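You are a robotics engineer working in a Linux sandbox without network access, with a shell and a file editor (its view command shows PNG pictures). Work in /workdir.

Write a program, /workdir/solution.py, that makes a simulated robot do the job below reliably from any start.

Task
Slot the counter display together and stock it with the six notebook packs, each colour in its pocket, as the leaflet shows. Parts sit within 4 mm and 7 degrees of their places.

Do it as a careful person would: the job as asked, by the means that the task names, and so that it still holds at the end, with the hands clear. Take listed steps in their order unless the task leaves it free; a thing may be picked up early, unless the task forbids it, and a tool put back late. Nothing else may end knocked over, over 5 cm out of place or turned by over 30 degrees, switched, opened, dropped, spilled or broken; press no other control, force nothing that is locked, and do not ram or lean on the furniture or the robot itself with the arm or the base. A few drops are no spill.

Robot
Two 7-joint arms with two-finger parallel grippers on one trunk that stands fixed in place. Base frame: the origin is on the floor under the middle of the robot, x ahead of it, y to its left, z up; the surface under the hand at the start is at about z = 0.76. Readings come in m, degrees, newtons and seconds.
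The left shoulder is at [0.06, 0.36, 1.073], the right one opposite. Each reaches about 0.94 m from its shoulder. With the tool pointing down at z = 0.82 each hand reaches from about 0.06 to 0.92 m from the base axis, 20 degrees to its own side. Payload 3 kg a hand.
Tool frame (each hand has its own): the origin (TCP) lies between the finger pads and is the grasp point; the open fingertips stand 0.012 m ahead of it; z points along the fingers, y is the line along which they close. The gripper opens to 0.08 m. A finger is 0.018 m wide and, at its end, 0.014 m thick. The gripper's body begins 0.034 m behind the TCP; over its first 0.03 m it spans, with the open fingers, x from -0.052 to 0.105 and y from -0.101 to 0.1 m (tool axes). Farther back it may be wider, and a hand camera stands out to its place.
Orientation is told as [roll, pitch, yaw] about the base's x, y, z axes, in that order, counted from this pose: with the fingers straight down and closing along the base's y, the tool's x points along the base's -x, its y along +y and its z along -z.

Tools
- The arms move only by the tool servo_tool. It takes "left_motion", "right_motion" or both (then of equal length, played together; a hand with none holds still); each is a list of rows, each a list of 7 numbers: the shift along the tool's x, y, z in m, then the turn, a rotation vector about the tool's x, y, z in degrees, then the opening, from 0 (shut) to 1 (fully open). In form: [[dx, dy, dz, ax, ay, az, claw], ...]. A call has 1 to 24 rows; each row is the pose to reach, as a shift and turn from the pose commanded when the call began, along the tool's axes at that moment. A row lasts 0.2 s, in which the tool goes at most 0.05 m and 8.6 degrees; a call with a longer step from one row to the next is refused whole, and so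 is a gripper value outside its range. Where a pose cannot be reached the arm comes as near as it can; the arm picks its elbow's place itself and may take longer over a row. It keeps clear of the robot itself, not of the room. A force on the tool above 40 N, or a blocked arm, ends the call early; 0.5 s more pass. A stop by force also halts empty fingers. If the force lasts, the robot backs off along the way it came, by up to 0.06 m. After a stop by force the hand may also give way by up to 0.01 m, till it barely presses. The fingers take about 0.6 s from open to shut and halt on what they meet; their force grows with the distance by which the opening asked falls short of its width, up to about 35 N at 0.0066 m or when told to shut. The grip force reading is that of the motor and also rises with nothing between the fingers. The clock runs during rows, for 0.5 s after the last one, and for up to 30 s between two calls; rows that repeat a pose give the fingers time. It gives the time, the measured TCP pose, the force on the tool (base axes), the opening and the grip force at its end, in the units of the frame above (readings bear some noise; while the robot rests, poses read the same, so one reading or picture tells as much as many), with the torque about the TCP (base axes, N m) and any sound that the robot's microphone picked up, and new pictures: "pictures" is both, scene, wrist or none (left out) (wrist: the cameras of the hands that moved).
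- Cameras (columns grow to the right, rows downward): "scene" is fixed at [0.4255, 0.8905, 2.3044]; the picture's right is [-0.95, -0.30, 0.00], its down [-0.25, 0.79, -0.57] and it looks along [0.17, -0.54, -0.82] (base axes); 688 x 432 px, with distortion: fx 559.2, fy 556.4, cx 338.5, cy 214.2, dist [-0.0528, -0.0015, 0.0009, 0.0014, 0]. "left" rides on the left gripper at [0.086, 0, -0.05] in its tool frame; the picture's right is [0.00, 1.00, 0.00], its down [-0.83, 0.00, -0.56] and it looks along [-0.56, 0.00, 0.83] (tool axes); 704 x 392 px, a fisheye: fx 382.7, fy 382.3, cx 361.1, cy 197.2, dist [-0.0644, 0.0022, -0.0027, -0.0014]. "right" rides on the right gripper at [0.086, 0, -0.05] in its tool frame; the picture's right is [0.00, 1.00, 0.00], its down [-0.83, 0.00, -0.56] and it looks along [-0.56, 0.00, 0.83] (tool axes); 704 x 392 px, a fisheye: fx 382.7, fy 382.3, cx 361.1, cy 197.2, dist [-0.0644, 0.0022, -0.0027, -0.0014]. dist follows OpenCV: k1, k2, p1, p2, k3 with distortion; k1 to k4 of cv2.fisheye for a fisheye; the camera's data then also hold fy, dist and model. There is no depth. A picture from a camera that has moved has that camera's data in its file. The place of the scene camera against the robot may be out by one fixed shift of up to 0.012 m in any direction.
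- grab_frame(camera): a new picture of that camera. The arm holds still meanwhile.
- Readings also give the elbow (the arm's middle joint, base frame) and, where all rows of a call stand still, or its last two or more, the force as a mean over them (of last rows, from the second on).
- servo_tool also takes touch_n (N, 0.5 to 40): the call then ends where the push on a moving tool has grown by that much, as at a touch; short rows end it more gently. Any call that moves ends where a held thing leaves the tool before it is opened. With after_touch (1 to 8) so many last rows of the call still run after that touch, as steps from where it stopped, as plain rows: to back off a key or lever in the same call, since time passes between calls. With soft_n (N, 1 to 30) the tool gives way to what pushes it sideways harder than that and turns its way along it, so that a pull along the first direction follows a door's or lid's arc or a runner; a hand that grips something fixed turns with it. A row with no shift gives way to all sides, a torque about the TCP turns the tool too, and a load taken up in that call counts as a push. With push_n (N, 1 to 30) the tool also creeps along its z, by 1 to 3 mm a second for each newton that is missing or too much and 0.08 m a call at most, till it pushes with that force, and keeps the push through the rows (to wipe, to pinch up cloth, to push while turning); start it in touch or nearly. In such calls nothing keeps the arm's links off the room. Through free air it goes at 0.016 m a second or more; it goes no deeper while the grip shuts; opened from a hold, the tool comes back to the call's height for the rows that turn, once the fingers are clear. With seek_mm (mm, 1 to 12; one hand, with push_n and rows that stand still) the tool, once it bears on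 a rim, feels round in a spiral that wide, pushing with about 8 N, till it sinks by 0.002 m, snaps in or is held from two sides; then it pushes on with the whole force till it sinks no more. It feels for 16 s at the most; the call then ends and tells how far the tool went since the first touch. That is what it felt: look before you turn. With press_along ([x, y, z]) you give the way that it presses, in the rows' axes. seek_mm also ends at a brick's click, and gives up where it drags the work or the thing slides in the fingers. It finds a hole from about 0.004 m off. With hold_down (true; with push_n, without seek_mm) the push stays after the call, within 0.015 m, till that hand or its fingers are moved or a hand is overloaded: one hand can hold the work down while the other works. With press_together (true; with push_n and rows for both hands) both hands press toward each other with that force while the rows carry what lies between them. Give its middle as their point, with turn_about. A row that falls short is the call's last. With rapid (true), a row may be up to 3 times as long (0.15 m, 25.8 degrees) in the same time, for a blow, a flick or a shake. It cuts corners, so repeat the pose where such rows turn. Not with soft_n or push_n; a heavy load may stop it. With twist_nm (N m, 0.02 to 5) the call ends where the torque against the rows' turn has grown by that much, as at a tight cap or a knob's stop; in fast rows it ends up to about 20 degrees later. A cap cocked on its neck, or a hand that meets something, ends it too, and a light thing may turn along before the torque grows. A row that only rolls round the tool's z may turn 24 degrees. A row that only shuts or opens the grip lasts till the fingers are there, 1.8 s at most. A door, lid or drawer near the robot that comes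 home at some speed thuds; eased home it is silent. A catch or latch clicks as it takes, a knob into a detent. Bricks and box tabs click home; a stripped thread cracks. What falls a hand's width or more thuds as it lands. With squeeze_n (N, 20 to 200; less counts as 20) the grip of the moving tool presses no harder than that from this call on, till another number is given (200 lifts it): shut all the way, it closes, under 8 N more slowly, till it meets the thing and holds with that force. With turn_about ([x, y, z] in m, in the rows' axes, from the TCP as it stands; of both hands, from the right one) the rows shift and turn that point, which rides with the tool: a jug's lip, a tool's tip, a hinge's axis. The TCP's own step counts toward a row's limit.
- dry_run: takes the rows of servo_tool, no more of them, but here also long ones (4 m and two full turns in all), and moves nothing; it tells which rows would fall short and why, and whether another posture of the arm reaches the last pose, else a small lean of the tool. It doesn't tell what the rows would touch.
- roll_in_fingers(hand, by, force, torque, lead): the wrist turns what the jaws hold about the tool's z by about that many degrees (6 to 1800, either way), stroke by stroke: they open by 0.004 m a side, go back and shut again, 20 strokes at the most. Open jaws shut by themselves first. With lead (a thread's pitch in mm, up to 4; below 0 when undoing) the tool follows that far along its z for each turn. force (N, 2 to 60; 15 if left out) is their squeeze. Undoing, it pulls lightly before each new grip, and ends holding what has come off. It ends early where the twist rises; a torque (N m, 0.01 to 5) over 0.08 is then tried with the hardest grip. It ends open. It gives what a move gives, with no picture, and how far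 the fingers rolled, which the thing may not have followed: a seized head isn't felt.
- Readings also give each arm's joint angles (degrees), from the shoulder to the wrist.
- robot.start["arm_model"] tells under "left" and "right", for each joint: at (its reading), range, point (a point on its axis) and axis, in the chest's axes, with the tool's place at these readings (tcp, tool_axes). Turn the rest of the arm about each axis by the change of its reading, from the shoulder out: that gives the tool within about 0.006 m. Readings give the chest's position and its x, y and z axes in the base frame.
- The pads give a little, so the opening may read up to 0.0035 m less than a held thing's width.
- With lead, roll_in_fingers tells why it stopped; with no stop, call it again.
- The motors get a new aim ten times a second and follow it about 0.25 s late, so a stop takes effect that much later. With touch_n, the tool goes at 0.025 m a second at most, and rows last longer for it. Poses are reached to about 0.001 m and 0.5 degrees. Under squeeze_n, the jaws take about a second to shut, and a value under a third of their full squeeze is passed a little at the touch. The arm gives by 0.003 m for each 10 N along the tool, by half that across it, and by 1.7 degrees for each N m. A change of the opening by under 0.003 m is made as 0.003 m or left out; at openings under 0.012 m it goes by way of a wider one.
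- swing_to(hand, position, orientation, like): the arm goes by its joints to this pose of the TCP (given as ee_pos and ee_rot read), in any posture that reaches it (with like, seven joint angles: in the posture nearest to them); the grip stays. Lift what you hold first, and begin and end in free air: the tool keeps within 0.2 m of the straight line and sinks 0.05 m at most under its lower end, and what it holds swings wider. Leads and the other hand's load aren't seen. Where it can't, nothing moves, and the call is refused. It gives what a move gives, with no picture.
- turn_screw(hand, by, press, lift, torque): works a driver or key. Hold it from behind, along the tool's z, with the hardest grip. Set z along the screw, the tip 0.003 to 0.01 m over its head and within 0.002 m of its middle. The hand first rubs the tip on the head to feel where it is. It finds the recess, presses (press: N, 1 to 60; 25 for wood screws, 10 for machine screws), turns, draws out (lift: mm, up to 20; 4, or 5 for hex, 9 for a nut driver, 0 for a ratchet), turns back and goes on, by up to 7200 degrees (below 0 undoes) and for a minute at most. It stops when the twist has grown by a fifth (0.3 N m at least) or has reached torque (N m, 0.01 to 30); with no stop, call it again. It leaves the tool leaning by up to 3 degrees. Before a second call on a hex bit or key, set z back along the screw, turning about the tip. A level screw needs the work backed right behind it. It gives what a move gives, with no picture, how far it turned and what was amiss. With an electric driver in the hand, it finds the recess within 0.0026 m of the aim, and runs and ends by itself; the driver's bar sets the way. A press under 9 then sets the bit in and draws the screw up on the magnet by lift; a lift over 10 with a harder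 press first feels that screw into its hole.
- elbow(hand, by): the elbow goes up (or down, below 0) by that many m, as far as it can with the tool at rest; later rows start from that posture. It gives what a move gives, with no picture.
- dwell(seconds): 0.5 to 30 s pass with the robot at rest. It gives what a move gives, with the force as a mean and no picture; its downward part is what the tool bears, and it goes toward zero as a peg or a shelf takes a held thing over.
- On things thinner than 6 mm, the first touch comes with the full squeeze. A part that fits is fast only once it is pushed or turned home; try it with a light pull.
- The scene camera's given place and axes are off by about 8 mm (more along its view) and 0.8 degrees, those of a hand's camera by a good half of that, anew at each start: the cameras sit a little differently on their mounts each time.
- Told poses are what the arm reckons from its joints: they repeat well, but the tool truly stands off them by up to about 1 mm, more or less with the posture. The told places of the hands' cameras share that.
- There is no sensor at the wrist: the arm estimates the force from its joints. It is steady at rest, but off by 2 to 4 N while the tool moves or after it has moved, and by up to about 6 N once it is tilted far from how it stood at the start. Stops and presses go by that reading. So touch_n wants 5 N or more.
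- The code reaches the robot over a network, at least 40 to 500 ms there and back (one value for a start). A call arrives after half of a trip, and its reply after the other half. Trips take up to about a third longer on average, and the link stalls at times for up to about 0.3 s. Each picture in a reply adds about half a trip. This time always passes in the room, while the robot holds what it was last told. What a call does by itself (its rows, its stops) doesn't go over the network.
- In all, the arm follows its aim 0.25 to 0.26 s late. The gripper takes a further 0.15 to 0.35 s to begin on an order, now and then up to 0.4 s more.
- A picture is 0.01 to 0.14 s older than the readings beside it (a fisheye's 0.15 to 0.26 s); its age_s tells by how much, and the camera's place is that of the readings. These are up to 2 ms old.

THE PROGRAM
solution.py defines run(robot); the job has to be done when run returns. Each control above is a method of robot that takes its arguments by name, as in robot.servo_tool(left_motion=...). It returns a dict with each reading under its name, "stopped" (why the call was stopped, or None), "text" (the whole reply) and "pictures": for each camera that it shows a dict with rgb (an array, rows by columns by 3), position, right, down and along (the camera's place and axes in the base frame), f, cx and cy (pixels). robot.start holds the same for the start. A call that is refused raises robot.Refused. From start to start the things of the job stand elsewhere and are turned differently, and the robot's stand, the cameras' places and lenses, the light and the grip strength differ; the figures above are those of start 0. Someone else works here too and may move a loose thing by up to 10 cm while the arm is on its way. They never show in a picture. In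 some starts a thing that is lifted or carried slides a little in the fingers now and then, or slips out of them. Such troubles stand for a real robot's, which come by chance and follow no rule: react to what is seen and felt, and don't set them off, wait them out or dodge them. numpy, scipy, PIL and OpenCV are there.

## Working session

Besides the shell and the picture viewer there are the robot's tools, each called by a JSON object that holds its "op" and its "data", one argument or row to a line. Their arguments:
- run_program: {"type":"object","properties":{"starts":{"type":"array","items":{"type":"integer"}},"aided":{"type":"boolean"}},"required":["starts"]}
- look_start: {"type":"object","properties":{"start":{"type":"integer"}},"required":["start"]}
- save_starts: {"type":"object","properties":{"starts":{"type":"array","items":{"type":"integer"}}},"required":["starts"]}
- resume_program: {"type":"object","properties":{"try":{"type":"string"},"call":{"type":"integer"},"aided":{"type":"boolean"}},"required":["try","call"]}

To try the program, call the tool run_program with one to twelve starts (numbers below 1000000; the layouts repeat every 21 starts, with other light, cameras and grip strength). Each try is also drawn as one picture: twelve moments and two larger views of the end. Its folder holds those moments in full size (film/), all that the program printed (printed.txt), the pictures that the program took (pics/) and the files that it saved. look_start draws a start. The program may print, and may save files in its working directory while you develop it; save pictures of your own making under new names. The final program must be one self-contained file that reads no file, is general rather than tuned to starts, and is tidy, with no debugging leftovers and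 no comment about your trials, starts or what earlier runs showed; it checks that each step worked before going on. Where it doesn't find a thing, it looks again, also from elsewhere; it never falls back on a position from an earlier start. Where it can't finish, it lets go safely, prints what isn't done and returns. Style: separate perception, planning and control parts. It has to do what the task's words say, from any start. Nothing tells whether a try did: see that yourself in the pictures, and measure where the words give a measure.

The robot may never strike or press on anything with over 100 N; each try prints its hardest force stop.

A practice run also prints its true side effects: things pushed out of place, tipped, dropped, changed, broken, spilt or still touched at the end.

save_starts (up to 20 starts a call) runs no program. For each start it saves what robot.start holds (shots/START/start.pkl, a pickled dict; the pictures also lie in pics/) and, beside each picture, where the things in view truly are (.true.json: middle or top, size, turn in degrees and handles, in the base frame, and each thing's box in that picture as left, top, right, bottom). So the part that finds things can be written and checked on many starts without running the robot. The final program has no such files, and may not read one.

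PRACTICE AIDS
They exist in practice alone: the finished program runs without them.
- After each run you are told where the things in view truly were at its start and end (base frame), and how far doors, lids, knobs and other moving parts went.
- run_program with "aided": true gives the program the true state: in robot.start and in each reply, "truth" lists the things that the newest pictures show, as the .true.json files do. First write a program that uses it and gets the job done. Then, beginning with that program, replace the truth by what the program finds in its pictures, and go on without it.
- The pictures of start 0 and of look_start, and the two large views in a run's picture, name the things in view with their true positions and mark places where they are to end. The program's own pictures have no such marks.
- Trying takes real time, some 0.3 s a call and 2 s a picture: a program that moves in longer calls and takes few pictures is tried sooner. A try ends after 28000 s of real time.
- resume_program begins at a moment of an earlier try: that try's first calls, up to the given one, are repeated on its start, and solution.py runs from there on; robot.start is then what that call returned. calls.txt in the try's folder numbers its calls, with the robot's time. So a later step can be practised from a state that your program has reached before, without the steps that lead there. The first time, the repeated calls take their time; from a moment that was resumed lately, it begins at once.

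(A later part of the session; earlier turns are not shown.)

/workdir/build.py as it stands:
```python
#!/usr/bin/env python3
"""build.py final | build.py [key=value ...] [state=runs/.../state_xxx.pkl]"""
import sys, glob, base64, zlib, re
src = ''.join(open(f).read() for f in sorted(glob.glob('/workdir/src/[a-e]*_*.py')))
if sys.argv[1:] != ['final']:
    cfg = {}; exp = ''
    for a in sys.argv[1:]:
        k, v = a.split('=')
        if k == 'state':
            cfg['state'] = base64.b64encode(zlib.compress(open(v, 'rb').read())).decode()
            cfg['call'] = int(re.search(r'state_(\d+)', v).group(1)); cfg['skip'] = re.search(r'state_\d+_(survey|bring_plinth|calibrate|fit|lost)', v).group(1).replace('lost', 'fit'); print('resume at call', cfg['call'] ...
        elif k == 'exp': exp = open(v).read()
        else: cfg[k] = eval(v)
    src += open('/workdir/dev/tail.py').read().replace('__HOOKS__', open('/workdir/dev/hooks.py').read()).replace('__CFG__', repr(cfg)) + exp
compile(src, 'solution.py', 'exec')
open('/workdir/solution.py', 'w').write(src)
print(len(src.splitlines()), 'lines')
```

{"op": "run_program", "data": {
  "starts": [0,1,2,3,5,6,7,8,9,10,11,12],
  "aided": true
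}}

```text
start 0: the program ran to its end; ended at 80 s after 30 calls; force stops 0; side effects: none; picture: runs/070_start0/film.png
truly, at the start (base frame, m): display plinth middle [0.747, -0.062, 0.773], turned 136.0 degrees; stepped side panel middle [0.78, 0.274, 0.842], turned -90.0 degrees; stepped side panel middle [0.82, 0.274, 0.842], turned -90.0 degrees; stepped side panel middle [0.86, 0.274, 0.842], turned -90.0 degrees; price board middle [0.62, 0.265, 0.788], turned -90.0 degrees; low cross board middle [0.7, 0.265, 0.803], turned -90.0 degrees; high cross board middle [0.74, 0.265, 0.818], turned -90.0 degrees; tall cross board middle [0.9, 0.265, 0.833], turned -90.0 degrees; low riser middle [0.542, 0.264, 0.775], turned 112.0 degrees; low riser middle [0.481, 0.075, 0.775], turned 63.0 degrees; tall riser middle [0.506, -0.312, 0.79], turned -153.0 degrees; tall riser middle [0.435, -0.107, 0.79], turned -162.0 degrees; blue notebook pack middle [0.756, -0.438, 0.839], turned -85.0 degrees; orange notebook pack middle [0.804, -0.303, 0.839], turned -85.0 degrees; red notebook pack middle [0.684, -0.314, 0.839], turned -85.0 degrees; green notebook pack middle [0.816, -0.432, 0.839], turned -85.0 degrees
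truly, at the end (base frame, m): display plinth middle [0.747, -0.062, 0.773], turned 136.0 degrees; stepped side panel middle [0.78, 0.274, 0.842], turned -90.0 degrees; stepped side panel middle [0.82, 0.274, 0.842], turned -90.0 degrees; stepped side panel middle [0.86, 0.274, 0.842], turned -90.0 degrees; price board middle [0.62, 0.265, 0.788], turned -90.0 degrees; low cross board middle [0.7, 0.265, 0.803], turned -90.0 degrees; high cross board middle [0.74, 0.265, 0.818], turned -90.0 degrees; tall cross board middle [0.9, 0.265, 0.833], turned -90.0 degrees; low riser middle [0.542, 0.264, 0.775], turned 112.0 degrees; low riser middle [0.481, 0.075, 0.775], turned 63.0 degrees; tall riser middle [0.506, -0.312, 0.79], turned -153.0 degrees; tall riser middle [0.435, -0.107, 0.79], turned -162.0 degrees; blue notebook pack middle [0.756, -0.438, 0.839], turned -85.0 degrees; orange notebook pack middle [0.804, -0.303, 0.839], turned -85.0 degrees; red notebook pack middle [0.684, -0.314, 0.839], turned -85.0 degrees; green notebook pack middle [0.816, -0.432, 0.839], turned -85.0 degrees
[  30   79.5] DEV STOP

start 1: the program ran to its end; ended at 82 s after 30 calls; force stops 0; side effects: none; picture: runs/070_start1/film.png
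truly, at the start (base frame, m): display plinth middle [0.77, -0.082, 0.773], turned -88.0 degrees; stepped side panel middle [0.786, 0.25, 0.842], turned -98.0 degrees; stepped side panel middle [0.826, 0.244, 0.842], turned -98.0 degrees; stepped side panel middle [0.865, 0.239, 0.842], turned -98.0 degrees; price board middle [0.626, 0.263, 0.788], turned -98.0 degrees; low cross board middle [0.706, 0.252, 0.803], turned -98.0 degrees; high cross board middle [0.745, 0.246, 0.818], turned -98.0 degrees; tall cross board middle [0.904, 0.225, 0.833], turned -98.0 degrees; low riser middle [0.594, -0.13, 0.775], turned -117.0 degrees; low riser middle [0.563, 0.074, 0.775], turned -83.0 degrees; tall riser middle [0.479, -0.336, 0.79], turned -79.0 degrees; tall riser middle [0.566, -0.509, 0.79], turned 5.0 degrees; blue notebook pack middle [0.745, -0.436, 0.839], turned -84.0 degrees; orange notebook pack middle [0.791, -0.3, 0.839], turned -84.0 degrees; red notebook pack middle [0.671, -0.313, 0.839], turned -84.0 degrees; green notebook pack middle [0.805, -0.429, 0.839], turned -84.0 degrees
truly, at the end (base frame, m): display plinth middle [0.77, -0.082, 0.773], turned -88.0 degrees; stepped side panel middle [0.786, 0.25, 0.842], turned -98.0 degrees; stepped side panel middle [0.826, 0.244, 0.842], turned -98.0 degrees; stepped side panel middle [0.865, 0.239, 0.842], turned -98.0 degrees; price board middle [0.626, 0.263, 0.788], turned -98.0 degrees; low cross board middle [0.706, 0.252, 0.803], turned -98.0 degrees; high cross board middle [0.745, 0.246, 0.818], turned -98.0 degrees; tall cross board middle [0.904, 0.225, 0.833], turned -98.0 degrees; low riser middle [0.594, -0.13, 0.775], turned -117.0 degrees; low riser middle [0.563, 0.074,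 0.775], turned -83.0 degrees; tall riser middle [0.479, -0.336, 0.79], turned -79.0 degrees; tall riser middle [0.566, -0.509, 0.79], turned 5.0 degrees; blue notebook pack middle [0.745, -0.436, 0.839], turned -84.0 degrees; orange notebook pack middle [0.791, -0.3, 0.839], turned -84.0 degrees; red notebook pack middle [0.671, -0.313, 0.839], turned -84.0 degrees; green notebook pack middle [0.805, -0.429, 0.839], turned -84.0 degrees
[  30   81.7] DEV STOP

start 2: the program ran to its end; ended at 71 s after 29 calls; force stops 0; side effects: none; picture: runs/070_start2/film.png
truly, at the start (base frame, m): display plinth middle [0.783, -0.077, 0.773], turned 85.0 degrees; stepped side panel middle [0.766, 0.264, 0.842], turned -95.0 degrees; stepped side panel middle [0.805, 0.261, 0.842], turned -95.0 degrees; stepped side panel middle [0.845, 0.257, 0.842], turned -95.0 degrees; price board middle [0.606, 0.271, 0.788], turned -95.0 degrees; low cross board middle [0.685, 0.263, 0.803], turned -95.0 degrees; high cross board middle [0.725, 0.259, 0.818], turned -95.0 degrees; tall cross board middle [0.884, 0.244, 0.833], turned -95.0 degrees; low riser middle [0.442, 0.211, 0.775], turned 89.0 degrees; low riser middle [0.532, -0.013, 0.775], turned 137.0 degrees; tall riser middle [0.528, -0.176, 0.79], turned 6.0 degrees; tall riser middle [0.502, -0.308, 0.79], turned 87.0 degrees; blue notebook pack middle [0.71, -0.453, 0.839], turned -91.0 degrees; orange notebook pack middle [0.772, -0.324, 0.839], turned -91.0 degrees; red notebook pack middle [0.652, -0.322, 0.839], turned -91.0 degrees; green notebook pack middle [0.77, -0.454, 0.839], turned -91.0 degrees
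truly, at the end (base frame, m): display plinth middle [0.783, -0.077, 0.773], turned 85.0 degrees; stepped side panel middle [0.766, 0.264, 0.842], turned -95.0 degrees; stepped side panel middle [0.805, 0.261, 0.842], turned -95.0 degrees; stepped side panel middle [0.845, 0.257, 0.842], turned -95.0 degrees; price board middle [0.606, 0.271, 0.788], turned -95.0 degrees; low cross board middle [0.685, 0.263, 0.803], turned -95.0 degrees; high cross board middle [0.725, 0.259, 0.818], turned -95.0 degrees; tall cross board middle [0.884, 0.244, 0.833], turned -95.0 degrees; low riser middle [0.442, 0.211, 0.775], turned 89.0 degrees; low riser middle [0.532, -0.013, 0.775], turned 137.0 degrees; tall riser middle [0.528, -0.176, 0.79], turned 6.0 degrees; tall riser middle [0.502, -0.308, 0.79], turned 87.0 degrees; blue notebook pack middle [0.71, -0.453, 0.839], turned -91.0 degrees; orange notebook pack middle [0.772, -0.324, 0.839], turned -91.0 degrees; red notebook pack middle [0.652, -0.322, 0.839], turned -91.0 degrees; green notebook pack middle [0.77, -0.454, 0.839], turned -91.0 degrees
[  29   70.8] DEV STOP

start 3: the program ran to its end; ended at 75 s after 29 calls; force stops 0; side effects: none; picture: runs/070_start3/film.png
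truly, at the start (base frame, m): display plinth middle [0.769, -0.138, 0.773], turned -85.0 degrees; stepped side panel middle [0.777, 0.26, 0.842], turned -92.0 degrees; stepped side panel middle [0.817, 0.258, 0.842], turned -92.0 degrees; stepped side panel middle [0.857, 0.257, 0.842], turned -92.0 degrees; price board middle [0.617, 0.257, 0.788], turned -92.0 degrees; low cross board middle [0.697, 0.254, 0.803], turned -92.0 degrees; high cross board middle [0.737, 0.253, 0.818], turned -92.0 degrees; tall cross board middle [0.896, 0.246, 0.833], turned -92.0 degrees; low riser middle [0.437, 0.201, 0.775], turned 9.0 degrees; low riser middle [0.55, -0.067, 0.775], turned -106.0 degrees; tall riser middle [0.515, -0.195, 0.79], turned 84.0 degrees; tall riser middle [0.562, -0.315, 0.79], turned -10.0 degrees; blue notebook pack middle [0.75, -0.519, 0.839], turned -85.0 degrees; orange notebook pack middle [0.799, -0.384, 0.839], turned -85.0 degrees; red notebook pack middle [0.679, -0.394, 0.839], turned -85.0 degrees; green notebook pack middle [0.809, -0.514, 0.839], turned -85.0 degrees
truly, at the end (base frame, m): display plinth middle [0.769, -0.138, 0.773], turned -85.0 degrees; stepped side panel middle [0.777, 0.26, 0.842], turned -92.0 degrees; stepped side panel middle [0.817, 0.258, 0.842], turned -92.0 degrees; stepped side panel middle [0.857, 0.257, 0.842], turned -92.0 degrees; price board middle [0.617, 0.257, 0.788], turned -92.0 degrees; low cross board middle [0.697, 0.254, 0.803], turned -92.0 degrees; high cross board middle [0.737, 0.253, 0.818], turned -92.0 degrees; tall cross board middle [0.896, 0.246, 0.833], turned -92.0 degrees; low riser middle [0.437, 0.201, 0.775], turned 9.0 degrees; low riser middle [0.55, -0.067, 0.775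], turned -106.0 degrees; tall riser middle [0.515, -0.195, 0.79], turned 84.0 degrees; tall riser middle [0.562, -0.315, 0.79], turned -10.0 degrees; blue notebook pack middle [0.75, -0.519, 0.839], turned -85.0 degrees; orange notebook pack middle [0.799, -0.384, 0.839], turned -85.0 degrees; red notebook pack middle [0.679, -0.394, 0.839], turned -85.0 degrees; green notebook pack middle [0.809, -0.514, 0.839], turned -85.0 degrees
[  29   75.1] DEV STOP

start 5: the program ran to its end; ended at 75 s after 30 calls; force stops 0; side effects: none; picture: runs/070_start5/film.png
truly, at the start (base frame, m): display plinth middle [0.76, -0.041, 0.773], turned -2.0 degrees; stepped side panel middle [0.787, 0.345, 0.842], turned -81.0 degrees; stepped side panel middle [0.826, 0.351, 0.842], turned -81.0 degrees; stepped side panel middle [0.866, 0.357, 0.842], turned -81.0 degrees; price board middle [0.63, 0.312, 0.788], turned -81.0 degrees; low cross board middle [0.709, 0.324, 0.803], turned -81.0 degrees; high cross board middle [0.749, 0.33, 0.818], turned -81.0 degrees; tall cross board middle [0.907, 0.355, 0.833], turned -81.0 degrees; low riser middle [0.423, 0.194, 0.775], turned 13.0 degrees; low riser middle [0.593, -0.221, 0.775], turned 64.0 degrees; tall riser middle [0.516, 0.028, 0.79], turned -176.0 degrees; tall riser middle [0.47, -0.376, 0.79], turned 51.0 degrees; blue notebook pack middle [0.742, -0.389, 0.839], turned -93.0 degrees; orange notebook pack middle [0.808, -0.262, 0.839], turned -93.0 degrees; red notebook pack middle [0.688, -0.257, 0.839], turned -93.0 degrees; green notebook pack middle [0.802, -0.392, 0.839], turned -93.0 degrees
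truly, at the end (base frame, m): display plinth middle [0.76, -0.041, 0.773], turned -2.0 degrees; stepped side panel middle [0.787, 0.345, 0.842], turned -81.0 degrees; stepped side panel middle [0.826, 0.351, 0.842], turned -81.0 degrees; stepped side panel middle [0.866, 0.357, 0.842], turned -81.0 degrees; price board middle [0.63, 0.312, 0.788], turned -81.0 degrees; low cross board middle [0.709, 0.324, 0.803], turned -81.0 degrees; high cross board middle [0.749, 0.33, 0.818], turned -81.0 degrees; tall cross board middle [0.907, 0.355, 0.833], turned -81.0 degrees; low riser middle [0.423, 0.194, 0.775], turned 13.0 degrees; low riser middle [0.593, -0.221, 0.775], turned 64.0 degrees; tall riser middle [0.516, 0.028, 0.79], turned -176.0 degrees; tall riser middle [0.47, -0.376, 0.79], turned 51.0 degrees; blue notebook pack middle [0.742, -0.389, 0.839], turned -93.0 degrees; orange notebook pack middle [0.808, -0.262, 0.839], turned -93.0 degrees; red notebook pack middle [0.688, -0.257, 0.839], turned -93.0 degrees; green notebook pack middle [0.802, -0.392, 0.839], turned -93.0 degrees
[  30   74.9] DEV STOP

start 6: the program ran to its end; ended at 83 s after 31 calls; force stops 0; side effects: none; picture: runs/070_start6/film.png
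truly, at the start (base frame, m): display plinth middle [0.771, -0.084, 0.773], turned -117.0 degrees; stepped side panel middle [0.781, 0.25, 0.842], turned -84.0 degrees; stepped side panel middle [0.821, 0.254, 0.842], turned -84.0 degrees; stepped side panel middle [0.861, 0.259, 0.842], turned -84.0 degrees; price board middle [0.623, 0.224, 0.788], turned -84.0 degrees; low cross board middle [0.702, 0.233, 0.803], turned -84.0 degrees; high cross board middle [0.742, 0.237, 0.818], turned -84.0 degrees; tall cross board middle [0.901, 0.254, 0.833], turned -84.0 degrees; low riser middle [0.439, 0.104, 0.775], turned -169.0 degrees; low riser middle [0.521, -0.026, 0.775], turned 63.0 degrees; tall riser middle [0.532, -0.282, 0.79], turned 172.0 degrees; tall riser middle [0.488, -0.464, 0.79], turned -54.0 degrees; blue notebook pack middle [0.759, -0.488, 0.839], turned -85.0 degrees; orange notebook pack middle [0.808, -0.354, 0.839], turned -85.0 degrees; red notebook pack middle [0.689, -0.364, 0.839], turned -85.0 degrees; green notebook pack middle [0.819, -0.483, 0.839], turned -85.0 degrees
truly, at the end (base frame, m): display plinth middle [0.771, -0.084, 0.773], turned -117.0 degrees; stepped side panel middle [0.781, 0.25, 0.842], turned -84.0 degrees; stepped side panel middle [0.821, 0.254, 0.842], turned -84.0 degrees; stepped side panel middle [0.861, 0.259, 0.842], turned -84.0 degrees; price board middle [0.623, 0.224, 0.788], turned -84.0 degrees; low cross board middle [0.702, 0.233, 0.803], turned -84.0 degrees; high cross board middle [0.742, 0.237, 0.818], turned -84.0 degrees; tall cross board middle [0.901, 0.254, 0.833], turned -84.0 degrees; low riser middle [0.439, 0.104, 0.775], turned -169.0 degrees; low riser middle [0.521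, -0.026, 0.775], turned 63.0 degrees; tall riser middle [0.532, -0.282, 0.79], turned 172.0 degrees; tall riser middle [0.488, -0.464, 0.79], turned -54.0 degrees; blue notebook pack middle [0.759, -0.488, 0.839], turned -85.0 degrees; orange notebook pack middle [0.808, -0.354, 0.839], turned -85.0 degrees; red notebook pack middle [0.689, -0.364, 0.839], turned -85.0 degrees; green notebook pack middle [0.819, -0.483, 0.839], turned -85.0 degrees
[  31   82.4] DEV STOP

start 7: the program ran to its end; ended at 79 s after 31 calls; force stops 0; side effects: none; picture: runs/070_start7/film.png
truly, at the start (base frame, m): display plinth middle [0.759, -0.048, 0.773], turned -78.0 degrees; stepped side panel middle [0.754, 0.27, 0.842], turned -90.0 degrees; stepped side panel middle [0.794, 0.27, 0.842], turned -90.0 degrees; stepped side panel middle [0.834, 0.27, 0.842], turned -90.0 degrees; price board middle [0.594, 0.262, 0.788], turned -90.0 degrees; low cross board middle [0.674, 0.261, 0.803], turned -90.0 degrees; high cross board middle [0.714, 0.261, 0.818], turned -90.0 degrees; tall cross board middle [0.874, 0.261, 0.833], turned -90.0 degrees; low riser middle [0.488, -0.242, 0.775], turned -95.0 degrees; low riser middle [0.604, -0.276, 0.775], turned 77.0 degrees; tall riser middle [0.55, -0.091, 0.79], turned 45.0 degrees; tall riser middle [0.54, -0.483, 0.79], turned 2.0 degrees; blue notebook pack middle [0.764, -0.49, 0.839], turned -89.0 degrees; orange notebook pack middle [0.823, -0.359, 0.839], turned -89.0 degrees; red notebook pack middle [0.703, -0.361, 0.839], turned -89.0 degrees; green notebook pack middle [0.824, -0.489, 0.839], turned -89.0 degrees
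truly, at the end (base frame, m): display plinth middle [0.759, -0.048, 0.773], turned -78.0 degrees; stepped side panel middle [0.754, 0.27, 0.842], turned -90.0 degrees; stepped side panel middle [0.794, 0.27, 0.842], turned -90.0 degrees; stepped side panel middle [0.834, 0.27, 0.842], turned -90.0 degrees; price board middle [0.594, 0.262, 0.788], turned -90.0 degrees; low cross board middle [0.674, 0.261, 0.803], turned -90.0 degrees; high cross board middle [0.714, 0.261, 0.818], turned -90.0 degrees; tall cross board middle [0.874, 0.261, 0.833], turned -90.0 degrees; low riser middle [0.488, -0.242, 0.775], turned -95.0 degrees; low riser middle [0.604, -0.276, 0.775], turned 77.0 degrees; tall riser middle [0.55, -0.091, 0.79], turned 45.0 degrees; tall riser middle [0.54, -0.483, 0.79], turned 2.0 degrees; blue notebook pack middle [0.764, -0.49, 0.839], turned -89.0 degrees; orange notebook pack middle [0.823, -0.359, 0.839], turned -89.0 degrees; red notebook pack middle [0.703, -0.361, 0.839], turned -89.0 degrees; green notebook pack middle [0.824, -0.489, 0.839], turned -89.0 degrees
[  31   79.2] DEV STOP

start 8: the program ran to its end; ended at 80 s after 31 calls; force stops 0; side effects: none; picture: runs/070_start8/film.png
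truly, at the start (base frame, m): display plinth middle [0.764, -0.004, 0.773], turned -87.0 degrees; stepped side panel middle [0.788, 0.323, 0.842], turned -85.0 degrees; stepped side panel middle [0.828, 0.327, 0.842], turned -85.0 degrees; stepped side panel middle [0.868, 0.33, 0.842], turned -85.0 degrees; price board middle [0.629, 0.301, 0.788], turned -85.0 degrees; low cross board middle [0.709, 0.308, 0.803], turned -85.0 degrees; high cross board middle [0.749, 0.311, 0.818], turned -85.0 degrees; tall cross board middle [0.908, 0.325, 0.833], turned -85.0 degrees; low riser middle [0.577, 0.017, 0.775], turned -71.0 degrees; low riser middle [0.521, -0.191, 0.775], turned -147.0 degrees; tall riser middle [0.56, -0.37, 0.79], turned 176.0 degrees; tall riser middle [0.57, -0.474, 0.79], turned -92.0 degrees; blue notebook pack middle [0.757, -0.418, 0.839], turned -88.0 degrees; orange notebook pack middle [0.812, -0.286, 0.839], turned -88.0 degrees; red notebook pack middle [0.692, -0.291, 0.839], turned -88.0 degrees; green notebook pack middle [0.817, -0.416, 0.839], turned -88.0 degrees
truly, at the end (base frame, m): display plinth middle [0.764, -0.004, 0.773], turned -87.0 degrees; stepped side panel middle [0.788, 0.323, 0.842], turned -85.0 degrees; stepped side panel middle [0.828, 0.327, 0.842], turned -85.0 degrees; stepped side panel middle [0.868, 0.33, 0.842], turned -85.0 degrees; price board middle [0.629, 0.301, 0.788], turned -85.0 degrees; low cross board middle [0.709, 0.308, 0.803], turned -85.0 degrees; high cross board middle [0.749, 0.311, 0.818], turned -85.0 degrees; tall cross board middle [0.908, 0.325, 0.833], turned -85.0 degrees; low riser middle [0.577, 0.017, 0.775], turned -71.0 degrees; low riser middle [0.521, -0.191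, 0.775], turned -147.0 degrees; tall riser middle [0.56, -0.37, 0.79], turned 176.0 degrees; tall riser middle [0.57, -0.474, 0.79], turned -92.0 degrees; blue notebook pack middle [0.757, -0.418, 0.839], turned -88.0 degrees; orange notebook pack middle [0.812, -0.286, 0.839], turned -88.0 degrees; red notebook pack middle [0.692, -0.291, 0.839], turned -88.0 degrees; green notebook pack middle [0.817, -0.416, 0.839], turned -88.0 degrees
[  31   80.2] DEV STOP

start 9: the program ran to its end; ended at 76 s after 29 calls; force stops 0; side effects: none; picture: runs/070_start9/film.png
truly, at the start (base frame, m): display plinth middle [0.766, -0.052, 0.773], turned -78.0 degrees; stepped side panel middle [0.785, 0.266, 0.842], turned -91.0 degrees; stepped side panel middle [0.825, 0.266, 0.842], turned -91.0 degrees; stepped side panel middle [0.865, 0.265, 0.842], turned -91.0 degrees; price board middle [0.624, 0.259, 0.788], turned -91.0 degrees; low cross board middle [0.704, 0.258, 0.803], turned -91.0 degrees; high cross board middle [0.744, 0.257, 0.818], turned -91.0 degrees; tall cross board middle [0.904, 0.256, 0.833], turned -91.0 degrees; low riser middle [0.478, 0.258, 0.775], turned 167.0 degrees; low riser middle [0.423, -0.15, 0.775], turned -146.0 degrees; tall riser middle [0.533, -0.113, 0.79], turned -104.0 degrees; tall riser middle [0.489, -0.392, 0.79], turned -120.0 degrees; blue notebook pack middle [0.709, -0.465, 0.839], turned -109.0 degrees; orange notebook pack middle [0.808, -0.362, 0.839], turned -109.0 degrees; red notebook pack middle [0.694, -0.323, 0.839], turned -109.0 degrees; green notebook pack middle [0.766, -0.485, 0.839], turned -109.0 degrees
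truly, at the end (base frame, m): display plinth middle [0.766, -0.052, 0.773], turned -78.0 degrees; stepped side panel middle [0.785, 0.266, 0.842], turned -91.0 degrees; stepped side panel middle [0.825, 0.266, 0.842], turned -91.0 degrees; stepped side panel middle [0.865, 0.265, 0.842], turned -91.0 degrees; price board middle [0.624, 0.259, 0.788], turned -91.0 degrees; low cross board middle [0.704, 0.258, 0.803], turned -91.0 degrees; high cross board middle [0.744, 0.257, 0.818], turned -91.0 degrees; tall cross board middle [0.904, 0.256, 0.833], turned -91.0 degrees; low riser middle [0.478, 0.258, 0.775], turned 167.0 degrees; low riser middle [0.423, -0.15, 0.775], turned -146.0 degrees; tall riser middle [0.533, -0.113, 0.79], turned -104.0 degrees; tall riser middle [0.489, -0.392, 0.79], turned -120.0 degrees; blue notebook pack middle [0.709, -0.465, 0.839], turned -109.0 degrees; orange notebook pack middle [0.808, -0.362, 0.839], turned -109.0 degrees; red notebook pack middle [0.694, -0.323, 0.839], turned -109.0 degrees; green notebook pack middle [0.766, -0.485, 0.839], turned -109.0 degrees
[  29   75.9] DEV STOP

start 10: the program ran to its end; ended at 78 s after 29 calls; force stops 0; side effects: none; picture: runs/070_start10/film.png
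truly, at the start (base frame, m): display plinth middle [0.78, 0.068, 0.773], turned -76.0 degrees; stepped side panel middle [0.784, 0.403, 0.842], turned -88.0 degrees; stepped side panel middle [0.824, 0.405, 0.842], turned -88.0 degrees; stepped side panel middle [0.864, 0.407, 0.842], turned -88.0 degrees; price board middle [0.625, 0.388, 0.788], turned -88.0 degrees; low cross board middle [0.705, 0.391, 0.803], turned -88.0 degrees; high cross board middle [0.745, 0.393, 0.818], turned -88.0 degrees; tall cross board middle [0.905, 0.4, 0.833], turned -88.0 degrees; low riser middle [0.559, 0.335, 0.775], turned -118.0 degrees; low riser middle [0.517, 0.166, 0.775], turned 153.0 degrees; tall riser middle [0.49, -0.08, 0.79], turned 123.0 degrees; tall riser middle [0.514, -0.234, 0.79], turned -178.0 degrees; blue notebook pack middle [0.72, -0.33, 0.839], turned -105.0 degrees; orange notebook pack middle [0.81, -0.219, 0.839], turned -105.0 degrees; red notebook pack middle [0.694, -0.189, 0.839], turned -105.0 degrees; green notebook pack middle [0.778, -0.345, 0.839], turned -105.0 degrees
truly, at the end (base frame, m): display plinth middle [0.78, 0.068, 0.773], turned -76.0 degrees; stepped side panel middle [0.784, 0.403, 0.842], turned -88.0 degrees; stepped side panel middle [0.824, 0.405, 0.842], turned -88.0 degrees; stepped side panel middle [0.864, 0.407, 0.842], turned -88.0 degrees; price board middle [0.625, 0.388, 0.788], turned -88.0 degrees; low cross board middle [0.705, 0.391, 0.803], turned -88.0 degrees; high cross board middle [0.745, 0.393, 0.818], turned -88.0 degrees; tall cross board middle [0.905, 0.4, 0.833], turned -88.0 degrees; low riser middle [0.559, 0.335, 0.775], turned -118.0 degrees; low riser middle [0.517, 0.166,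 0.775], turned 153.0 degrees; tall riser middle [0.49, -0.08, 0.79], turned 123.0 degrees; tall riser middle [0.514, -0.234, 0.79], turned -178.0 degrees; blue notebook pack middle [0.72, -0.33, 0.839], turned -105.0 degrees; orange notebook pack middle [0.81, -0.219, 0.839], turned -105.0 degrees; red notebook pack middle [0.694, -0.189, 0.839], turned -105.0 degrees; green notebook pack middle [0.778, -0.345, 0.839], turned -105.0 degrees
[  29   77.5] DEV STOP

start 11: the program ran to its end; ended at 74 s after 29 calls; force stops 0; side effects: none; picture: runs/070_start11/film.png
truly, at the start (base frame, m): display plinth middle [0.808, -0.111, 0.773], turned 93.0 degrees; stepped side panel middle [0.782, 0.231, 0.842], turned -92.0 degrees; stepped side panel middle [0.822, 0.229, 0.842], turned -92.0 degrees; stepped side panel middle [0.862, 0.228, 0.842], turned -92.0 degrees; price board middle [0.622, 0.226, 0.788], turned -92.0 degrees; low cross board middle [0.702, 0.224, 0.803], turned -92.0 degrees; high cross board middle [0.742, 0.223, 0.818], turned -92.0 degrees; tall cross board middle [0.902, 0.218, 0.833], turned -92.0 degrees; low riser middle [0.654, -0.058, 0.775], turned 88.0 degrees; low riser middle [0.542, 0.038, 0.775], turned -16.0 degrees; tall riser middle [0.587, -0.308, 0.79], turned 66.0 degrees; tall riser middle [0.624, -0.162, 0.79], turned 9.0 degrees; blue notebook pack middle [0.73, -0.474, 0.839], turned -91.0 degrees; orange notebook pack middle [0.792, -0.345, 0.839], turned -91.0 degrees; red notebook pack middle [0.672, -0.343, 0.839], turned -91.0 degrees; green notebook pack middle [0.79, -0.475, 0.839], turned -91.0 degrees
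truly, at the end (base frame, m): display plinth middle [0.808, -0.111, 0.773], turned 93.0 degrees; stepped side panel middle [0.782, 0.231, 0.842], turned -92.0 degrees; stepped side panel middle [0.822, 0.229, 0.842], turned -92.0 degrees; stepped side panel middle [0.862, 0.228, 0.842], turned -92.0 degrees; price board middle [0.622, 0.226, 0.788], turned -92.0 degrees; low cross board middle [0.702, 0.224, 0.803], turned -92.0 degrees; high cross board middle [0.742, 0.223, 0.818], turned -92.0 degrees; tall cross board middle [0.902, 0.218, 0.833], turned -92.0 degrees; low riser middle [0.654, -0.058, 0.775], turned 88.0 degrees; low riser middle [0.542, 0.038, 0.775], turned -16.0 degrees; tall riser middle [0.587, -0.308, 0.79], turned 66.0 degrees; tall riser middle [0.624, -0.162, 0.79], turned 9.0 degrees; blue notebook pack middle [0.73, -0.474, 0.839], turned -91.0 degrees; orange notebook pack middle [0.792, -0.345, 0.839], turned -91.0 degrees; red notebook pack middle [0.672, -0.343, 0.839], turned -91.0 degrees; green notebook pack middle [0.79, -0.475, 0.839], turned -91.0 degrees
[  29   74.4] DEV STOP

start 12: the program ran to its end; ended at 71 s after 29 calls; force stops 0; side effects: none; picture: runs/070_start12/film.png
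truly, at the start (base frame, m): display plinth middle [0.788, 0.036, 0.773], turned -100.0 degrees; stepped side panel middle [0.786, 0.382, 0.842], turned -86.0 degrees; stepped side panel middle [0.826, 0.384, 0.842], turned -86.0 degrees; stepped side panel middle [0.866, 0.387, 0.842], turned -86.0 degrees; price board middle [0.627, 0.362, 0.788], turned -86.0 degrees; low cross board middle [0.707, 0.367, 0.803], turned -86.0 degrees; high cross board middle [0.747, 0.37, 0.818], turned -86.0 degrees; tall cross board middle [0.906, 0.38, 0.833], turned -86.0 degrees; low riser middle [0.547, 0.188, 0.775], turned 75.0 degrees; low riser middle [0.557, 0.049, 0.775], turned -14.0 degrees; tall riser middle [0.577, -0.283, 0.79], turned -7.0 degrees; tall riser middle [0.548, -0.084, 0.79], turned -81.0 degrees; blue notebook pack middle [0.741, -0.361, 0.839], turned -91.0 degrees; orange notebook pack middle [0.804, -0.232, 0.839], turned -91.0 degrees; red notebook pack middle [0.684, -0.23, 0.839], turned -91.0 degrees; green notebook pack middle [0.801, -0.362, 0.839], turned -91.0 degrees
truly, at the end (base frame, m): display plinth middle [0.788, 0.036, 0.773], turned -100.0 degrees; stepped side panel middle [0.786, 0.382, 0.842], turned -86.0 degrees; stepped side panel middle [0.826, 0.384, 0.842], turned -86.0 degrees; stepped side panel middle [0.866, 0.387, 0.842], turned -86.0 degrees; price board middle [0.627, 0.362, 0.788], turned -86.0 degrees; low cross board middle [0.707, 0.367, 0.803], turned -86.0 degrees; high cross board middle [0.747, 0.37, 0.818], turned -86.0 degrees; tall cross board middle [0.906, 0.38, 0.833], turned -86.0 degrees; low riser middle [0.547, 0.188, 0.775], turned 75.0 degrees; low riser middle [0.557, 0.049, 0.775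], turned -14.0 degrees; tall riser middle [0.577, -0.283, 0.79], turned -7.0 degrees; tall riser middle [0.548, -0.084, 0.79], turned -81.0 degrees; blue notebook pack middle [0.741, -0.361, 0.839], turned -91.0 degrees; orange notebook pack middle [0.804, -0.232, 0.839], turned -91.0 degrees; red notebook pack middle [0.684, -0.23, 0.839], turned -91.0 degrees; green notebook pack middle [0.801, -0.362, 0.839], turned -91.0 degrees
[  29   71.4] DEV STOP
```

```bash
cd /workdir; for d in runs/070_start*; do echo -n "$d "; grep -h "corner" $d/log.txt | tr '\n' ' '; echo; done; python - <<'E'
import cv2,glob,numpy as np
fs=sorted(glob.glob('/workdir/runs/070_start*/corner.jpg'),key=lambda f:int(f.split('start')[1].split('/')[0]))
ims=[]
for f in fs:
    im=cv2.imread(f)[:, :1408]; im=cv2.resize(im,None,fx=0.68,fy=0.68,interpolation=cv2.INTER_AREA); cv2.putText(im,f.split('start')[1].split('/')[0],(5,22),0,0.8,(0,255,255),2); ims.append(im)
cv2.imwrite('/workdir/v/a.png',np.vstack([np.hstack(ims[i:i+2]) for i in range(0,len(ims),2)]))
E
```

```text
runs/070_start0 [  24   70.1]  corner True (322.0 -598.0 760.0 | 0.00 0.00 0.00) 
runs/070_start1 [  24   71.3]  corner True (320.0 -599.0 760.0 | 0.00 0.00 0.00) 
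runs/070_start10 [  23   67.8]  corner True (325.0 -500.0 760.0 | 0.00 0.00 0.00) 
runs/070_start11 [  23   65.3]  corner True (320.0 -647.0 760.0 | 0.00 0.00 0.00) 
runs/070_start12 [  23   63.3]  corner True (324.0 -501.0 760.0 | 0.00 0.00 0.00) 
runs/070_start2 [  23   62.8]  corner True (319.0 -599.0 760.0 | 0.00 0.00 0.00) 
runs/070_start3 [  23   66.2]  corner True (323.0 -648.0 760.0 | 0.00 0.00 0.00) 
runs/070_start5 [  24   65.7]  corner True (320.0 -550.0 760.0 | 0.00 0.00 0.00) 
runs/070_start6 [  24   66.6]  corner True (321.0 -646.0 760.0 | 0.00 0.00 0.00) 
runs/070_start7 [  24   63.5]  corner True (321.0 -648.0 760.0 | 0.00 0.00 0.00) 
runs/070_start8 [  24   66.8]  corner True (325.0 -601.0 760.0 | 0.00 0.00 0.00) 
runs/070_start9 [  23   67.0]  corner True (325.0 -598.0 760.0 | 0.00 0.00 0.00) 
```

View /workdir/v/a.png

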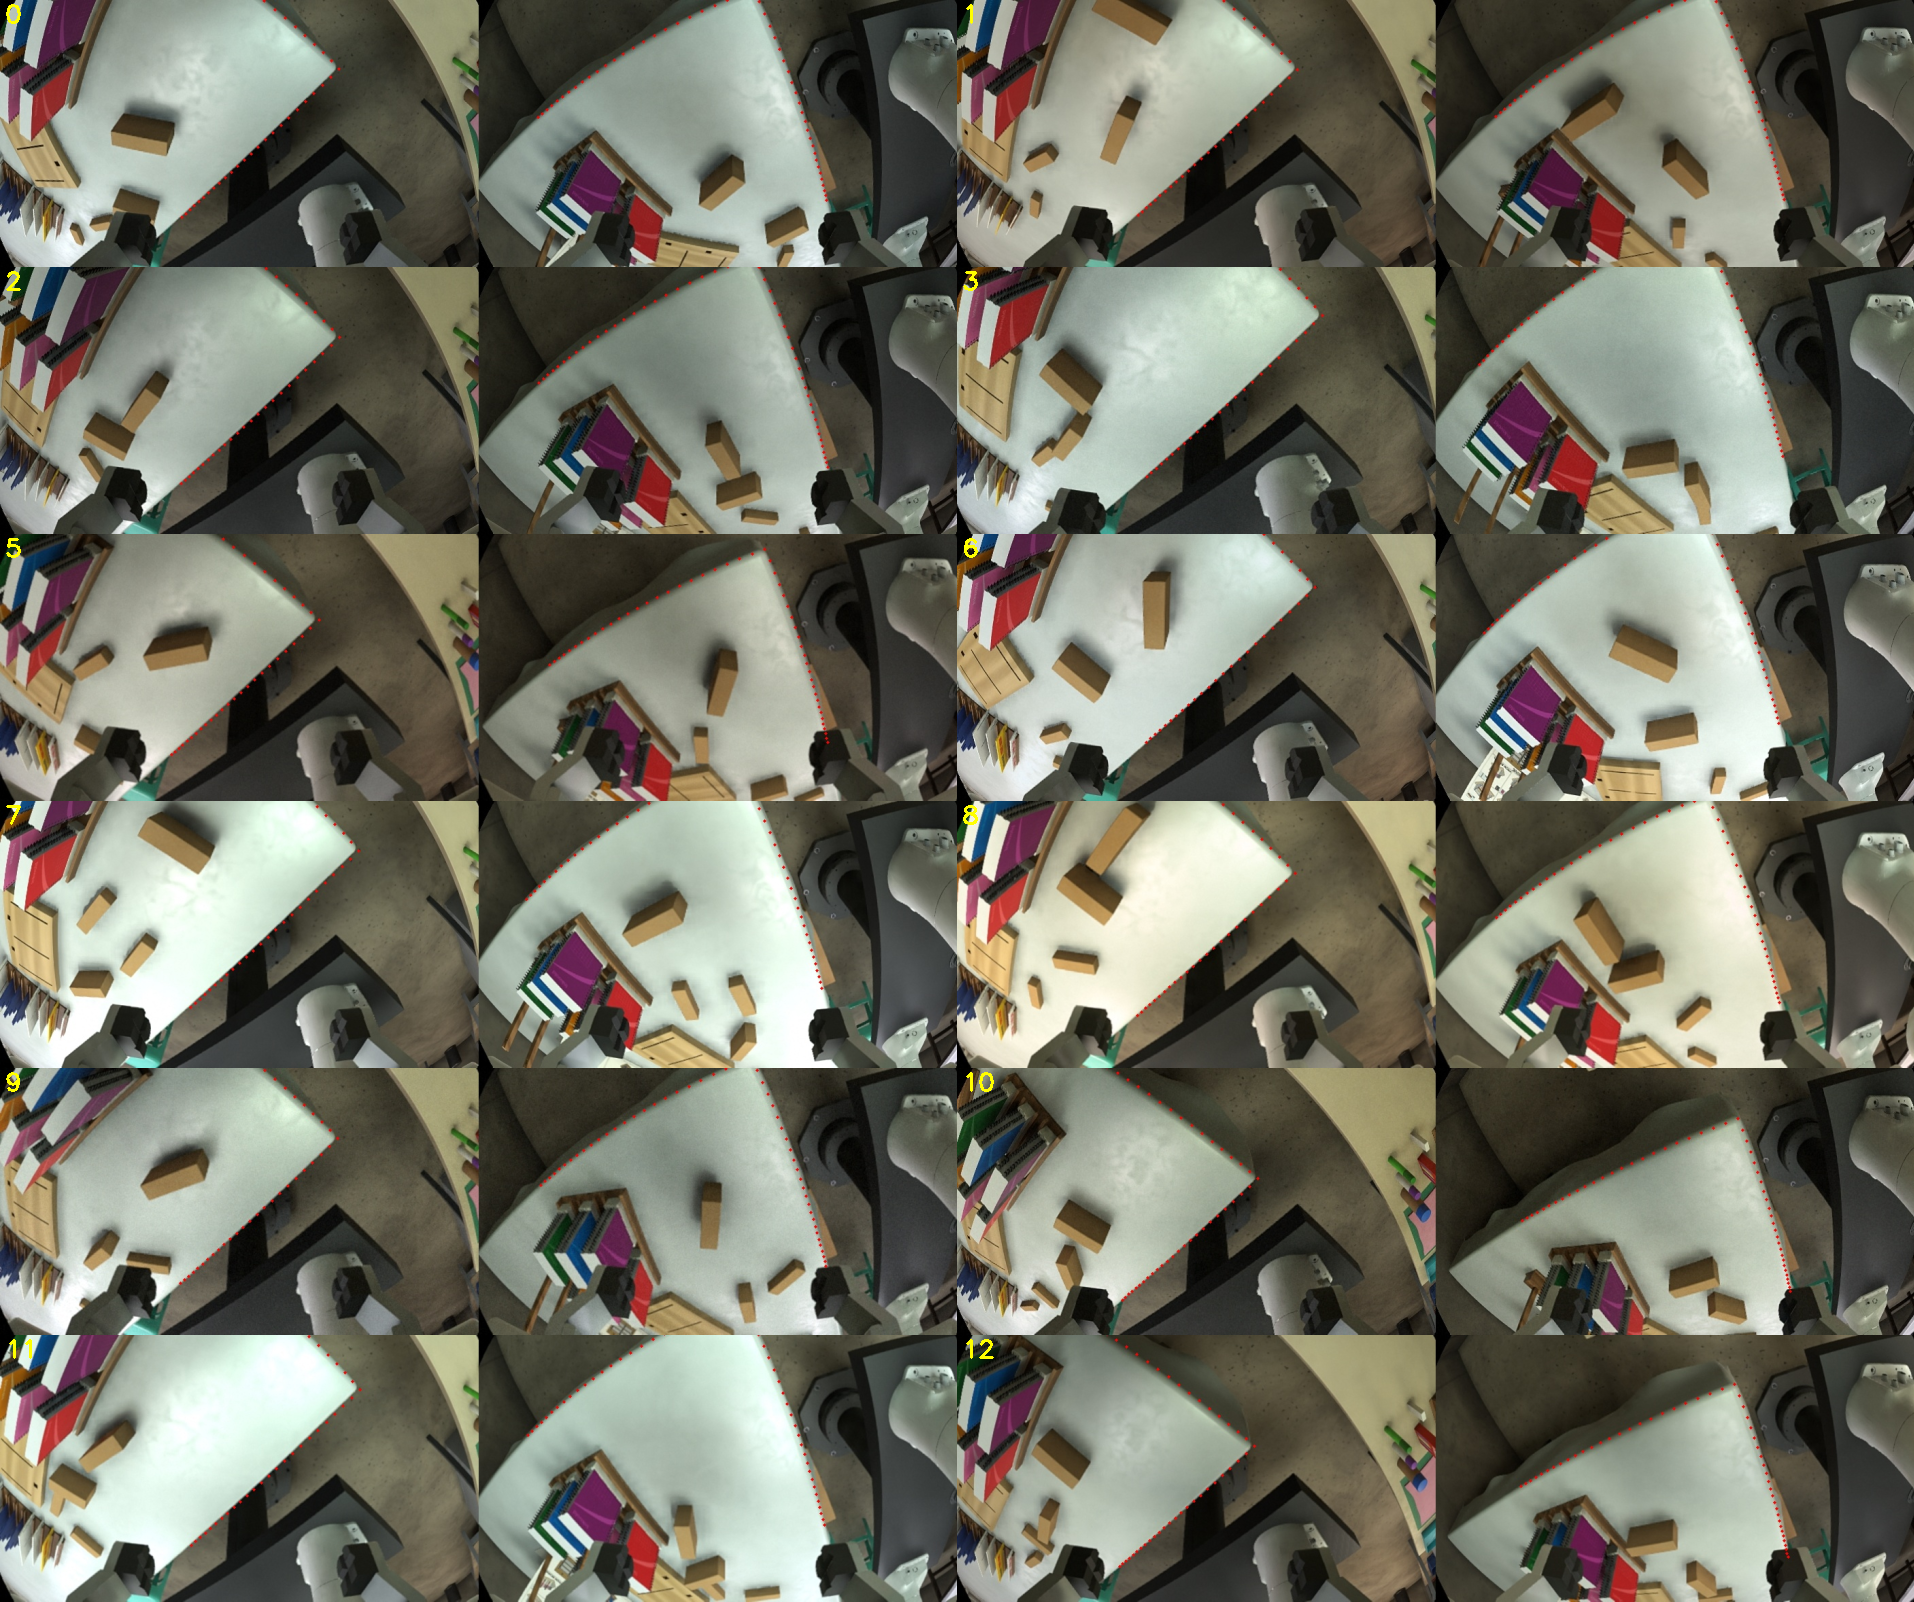

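```bash
cd /workdir; rm -rf src_068; cp -r src src_070; python build.py; cat dev/ev.sh
```

```text
3266 lines
# usage: ev.sh RUNPREFIX [width]  -> notable events of each start
for d in /workdir/runs/$1_*; do echo "## $(basename $d)"; grep -E "TESTDROP|HANDOVER|RECOVER|SLIP|FAIL|EXC|Error|Trouble:|limit|again|False|nudge|end;|DEV|GAVE|LOST|FOUND" $d/log.txt | sed 's/  */ /g; s/servo_tool //; s/the commanded pose is now the measured one//' | cut -c1-${2:-170}; done
```

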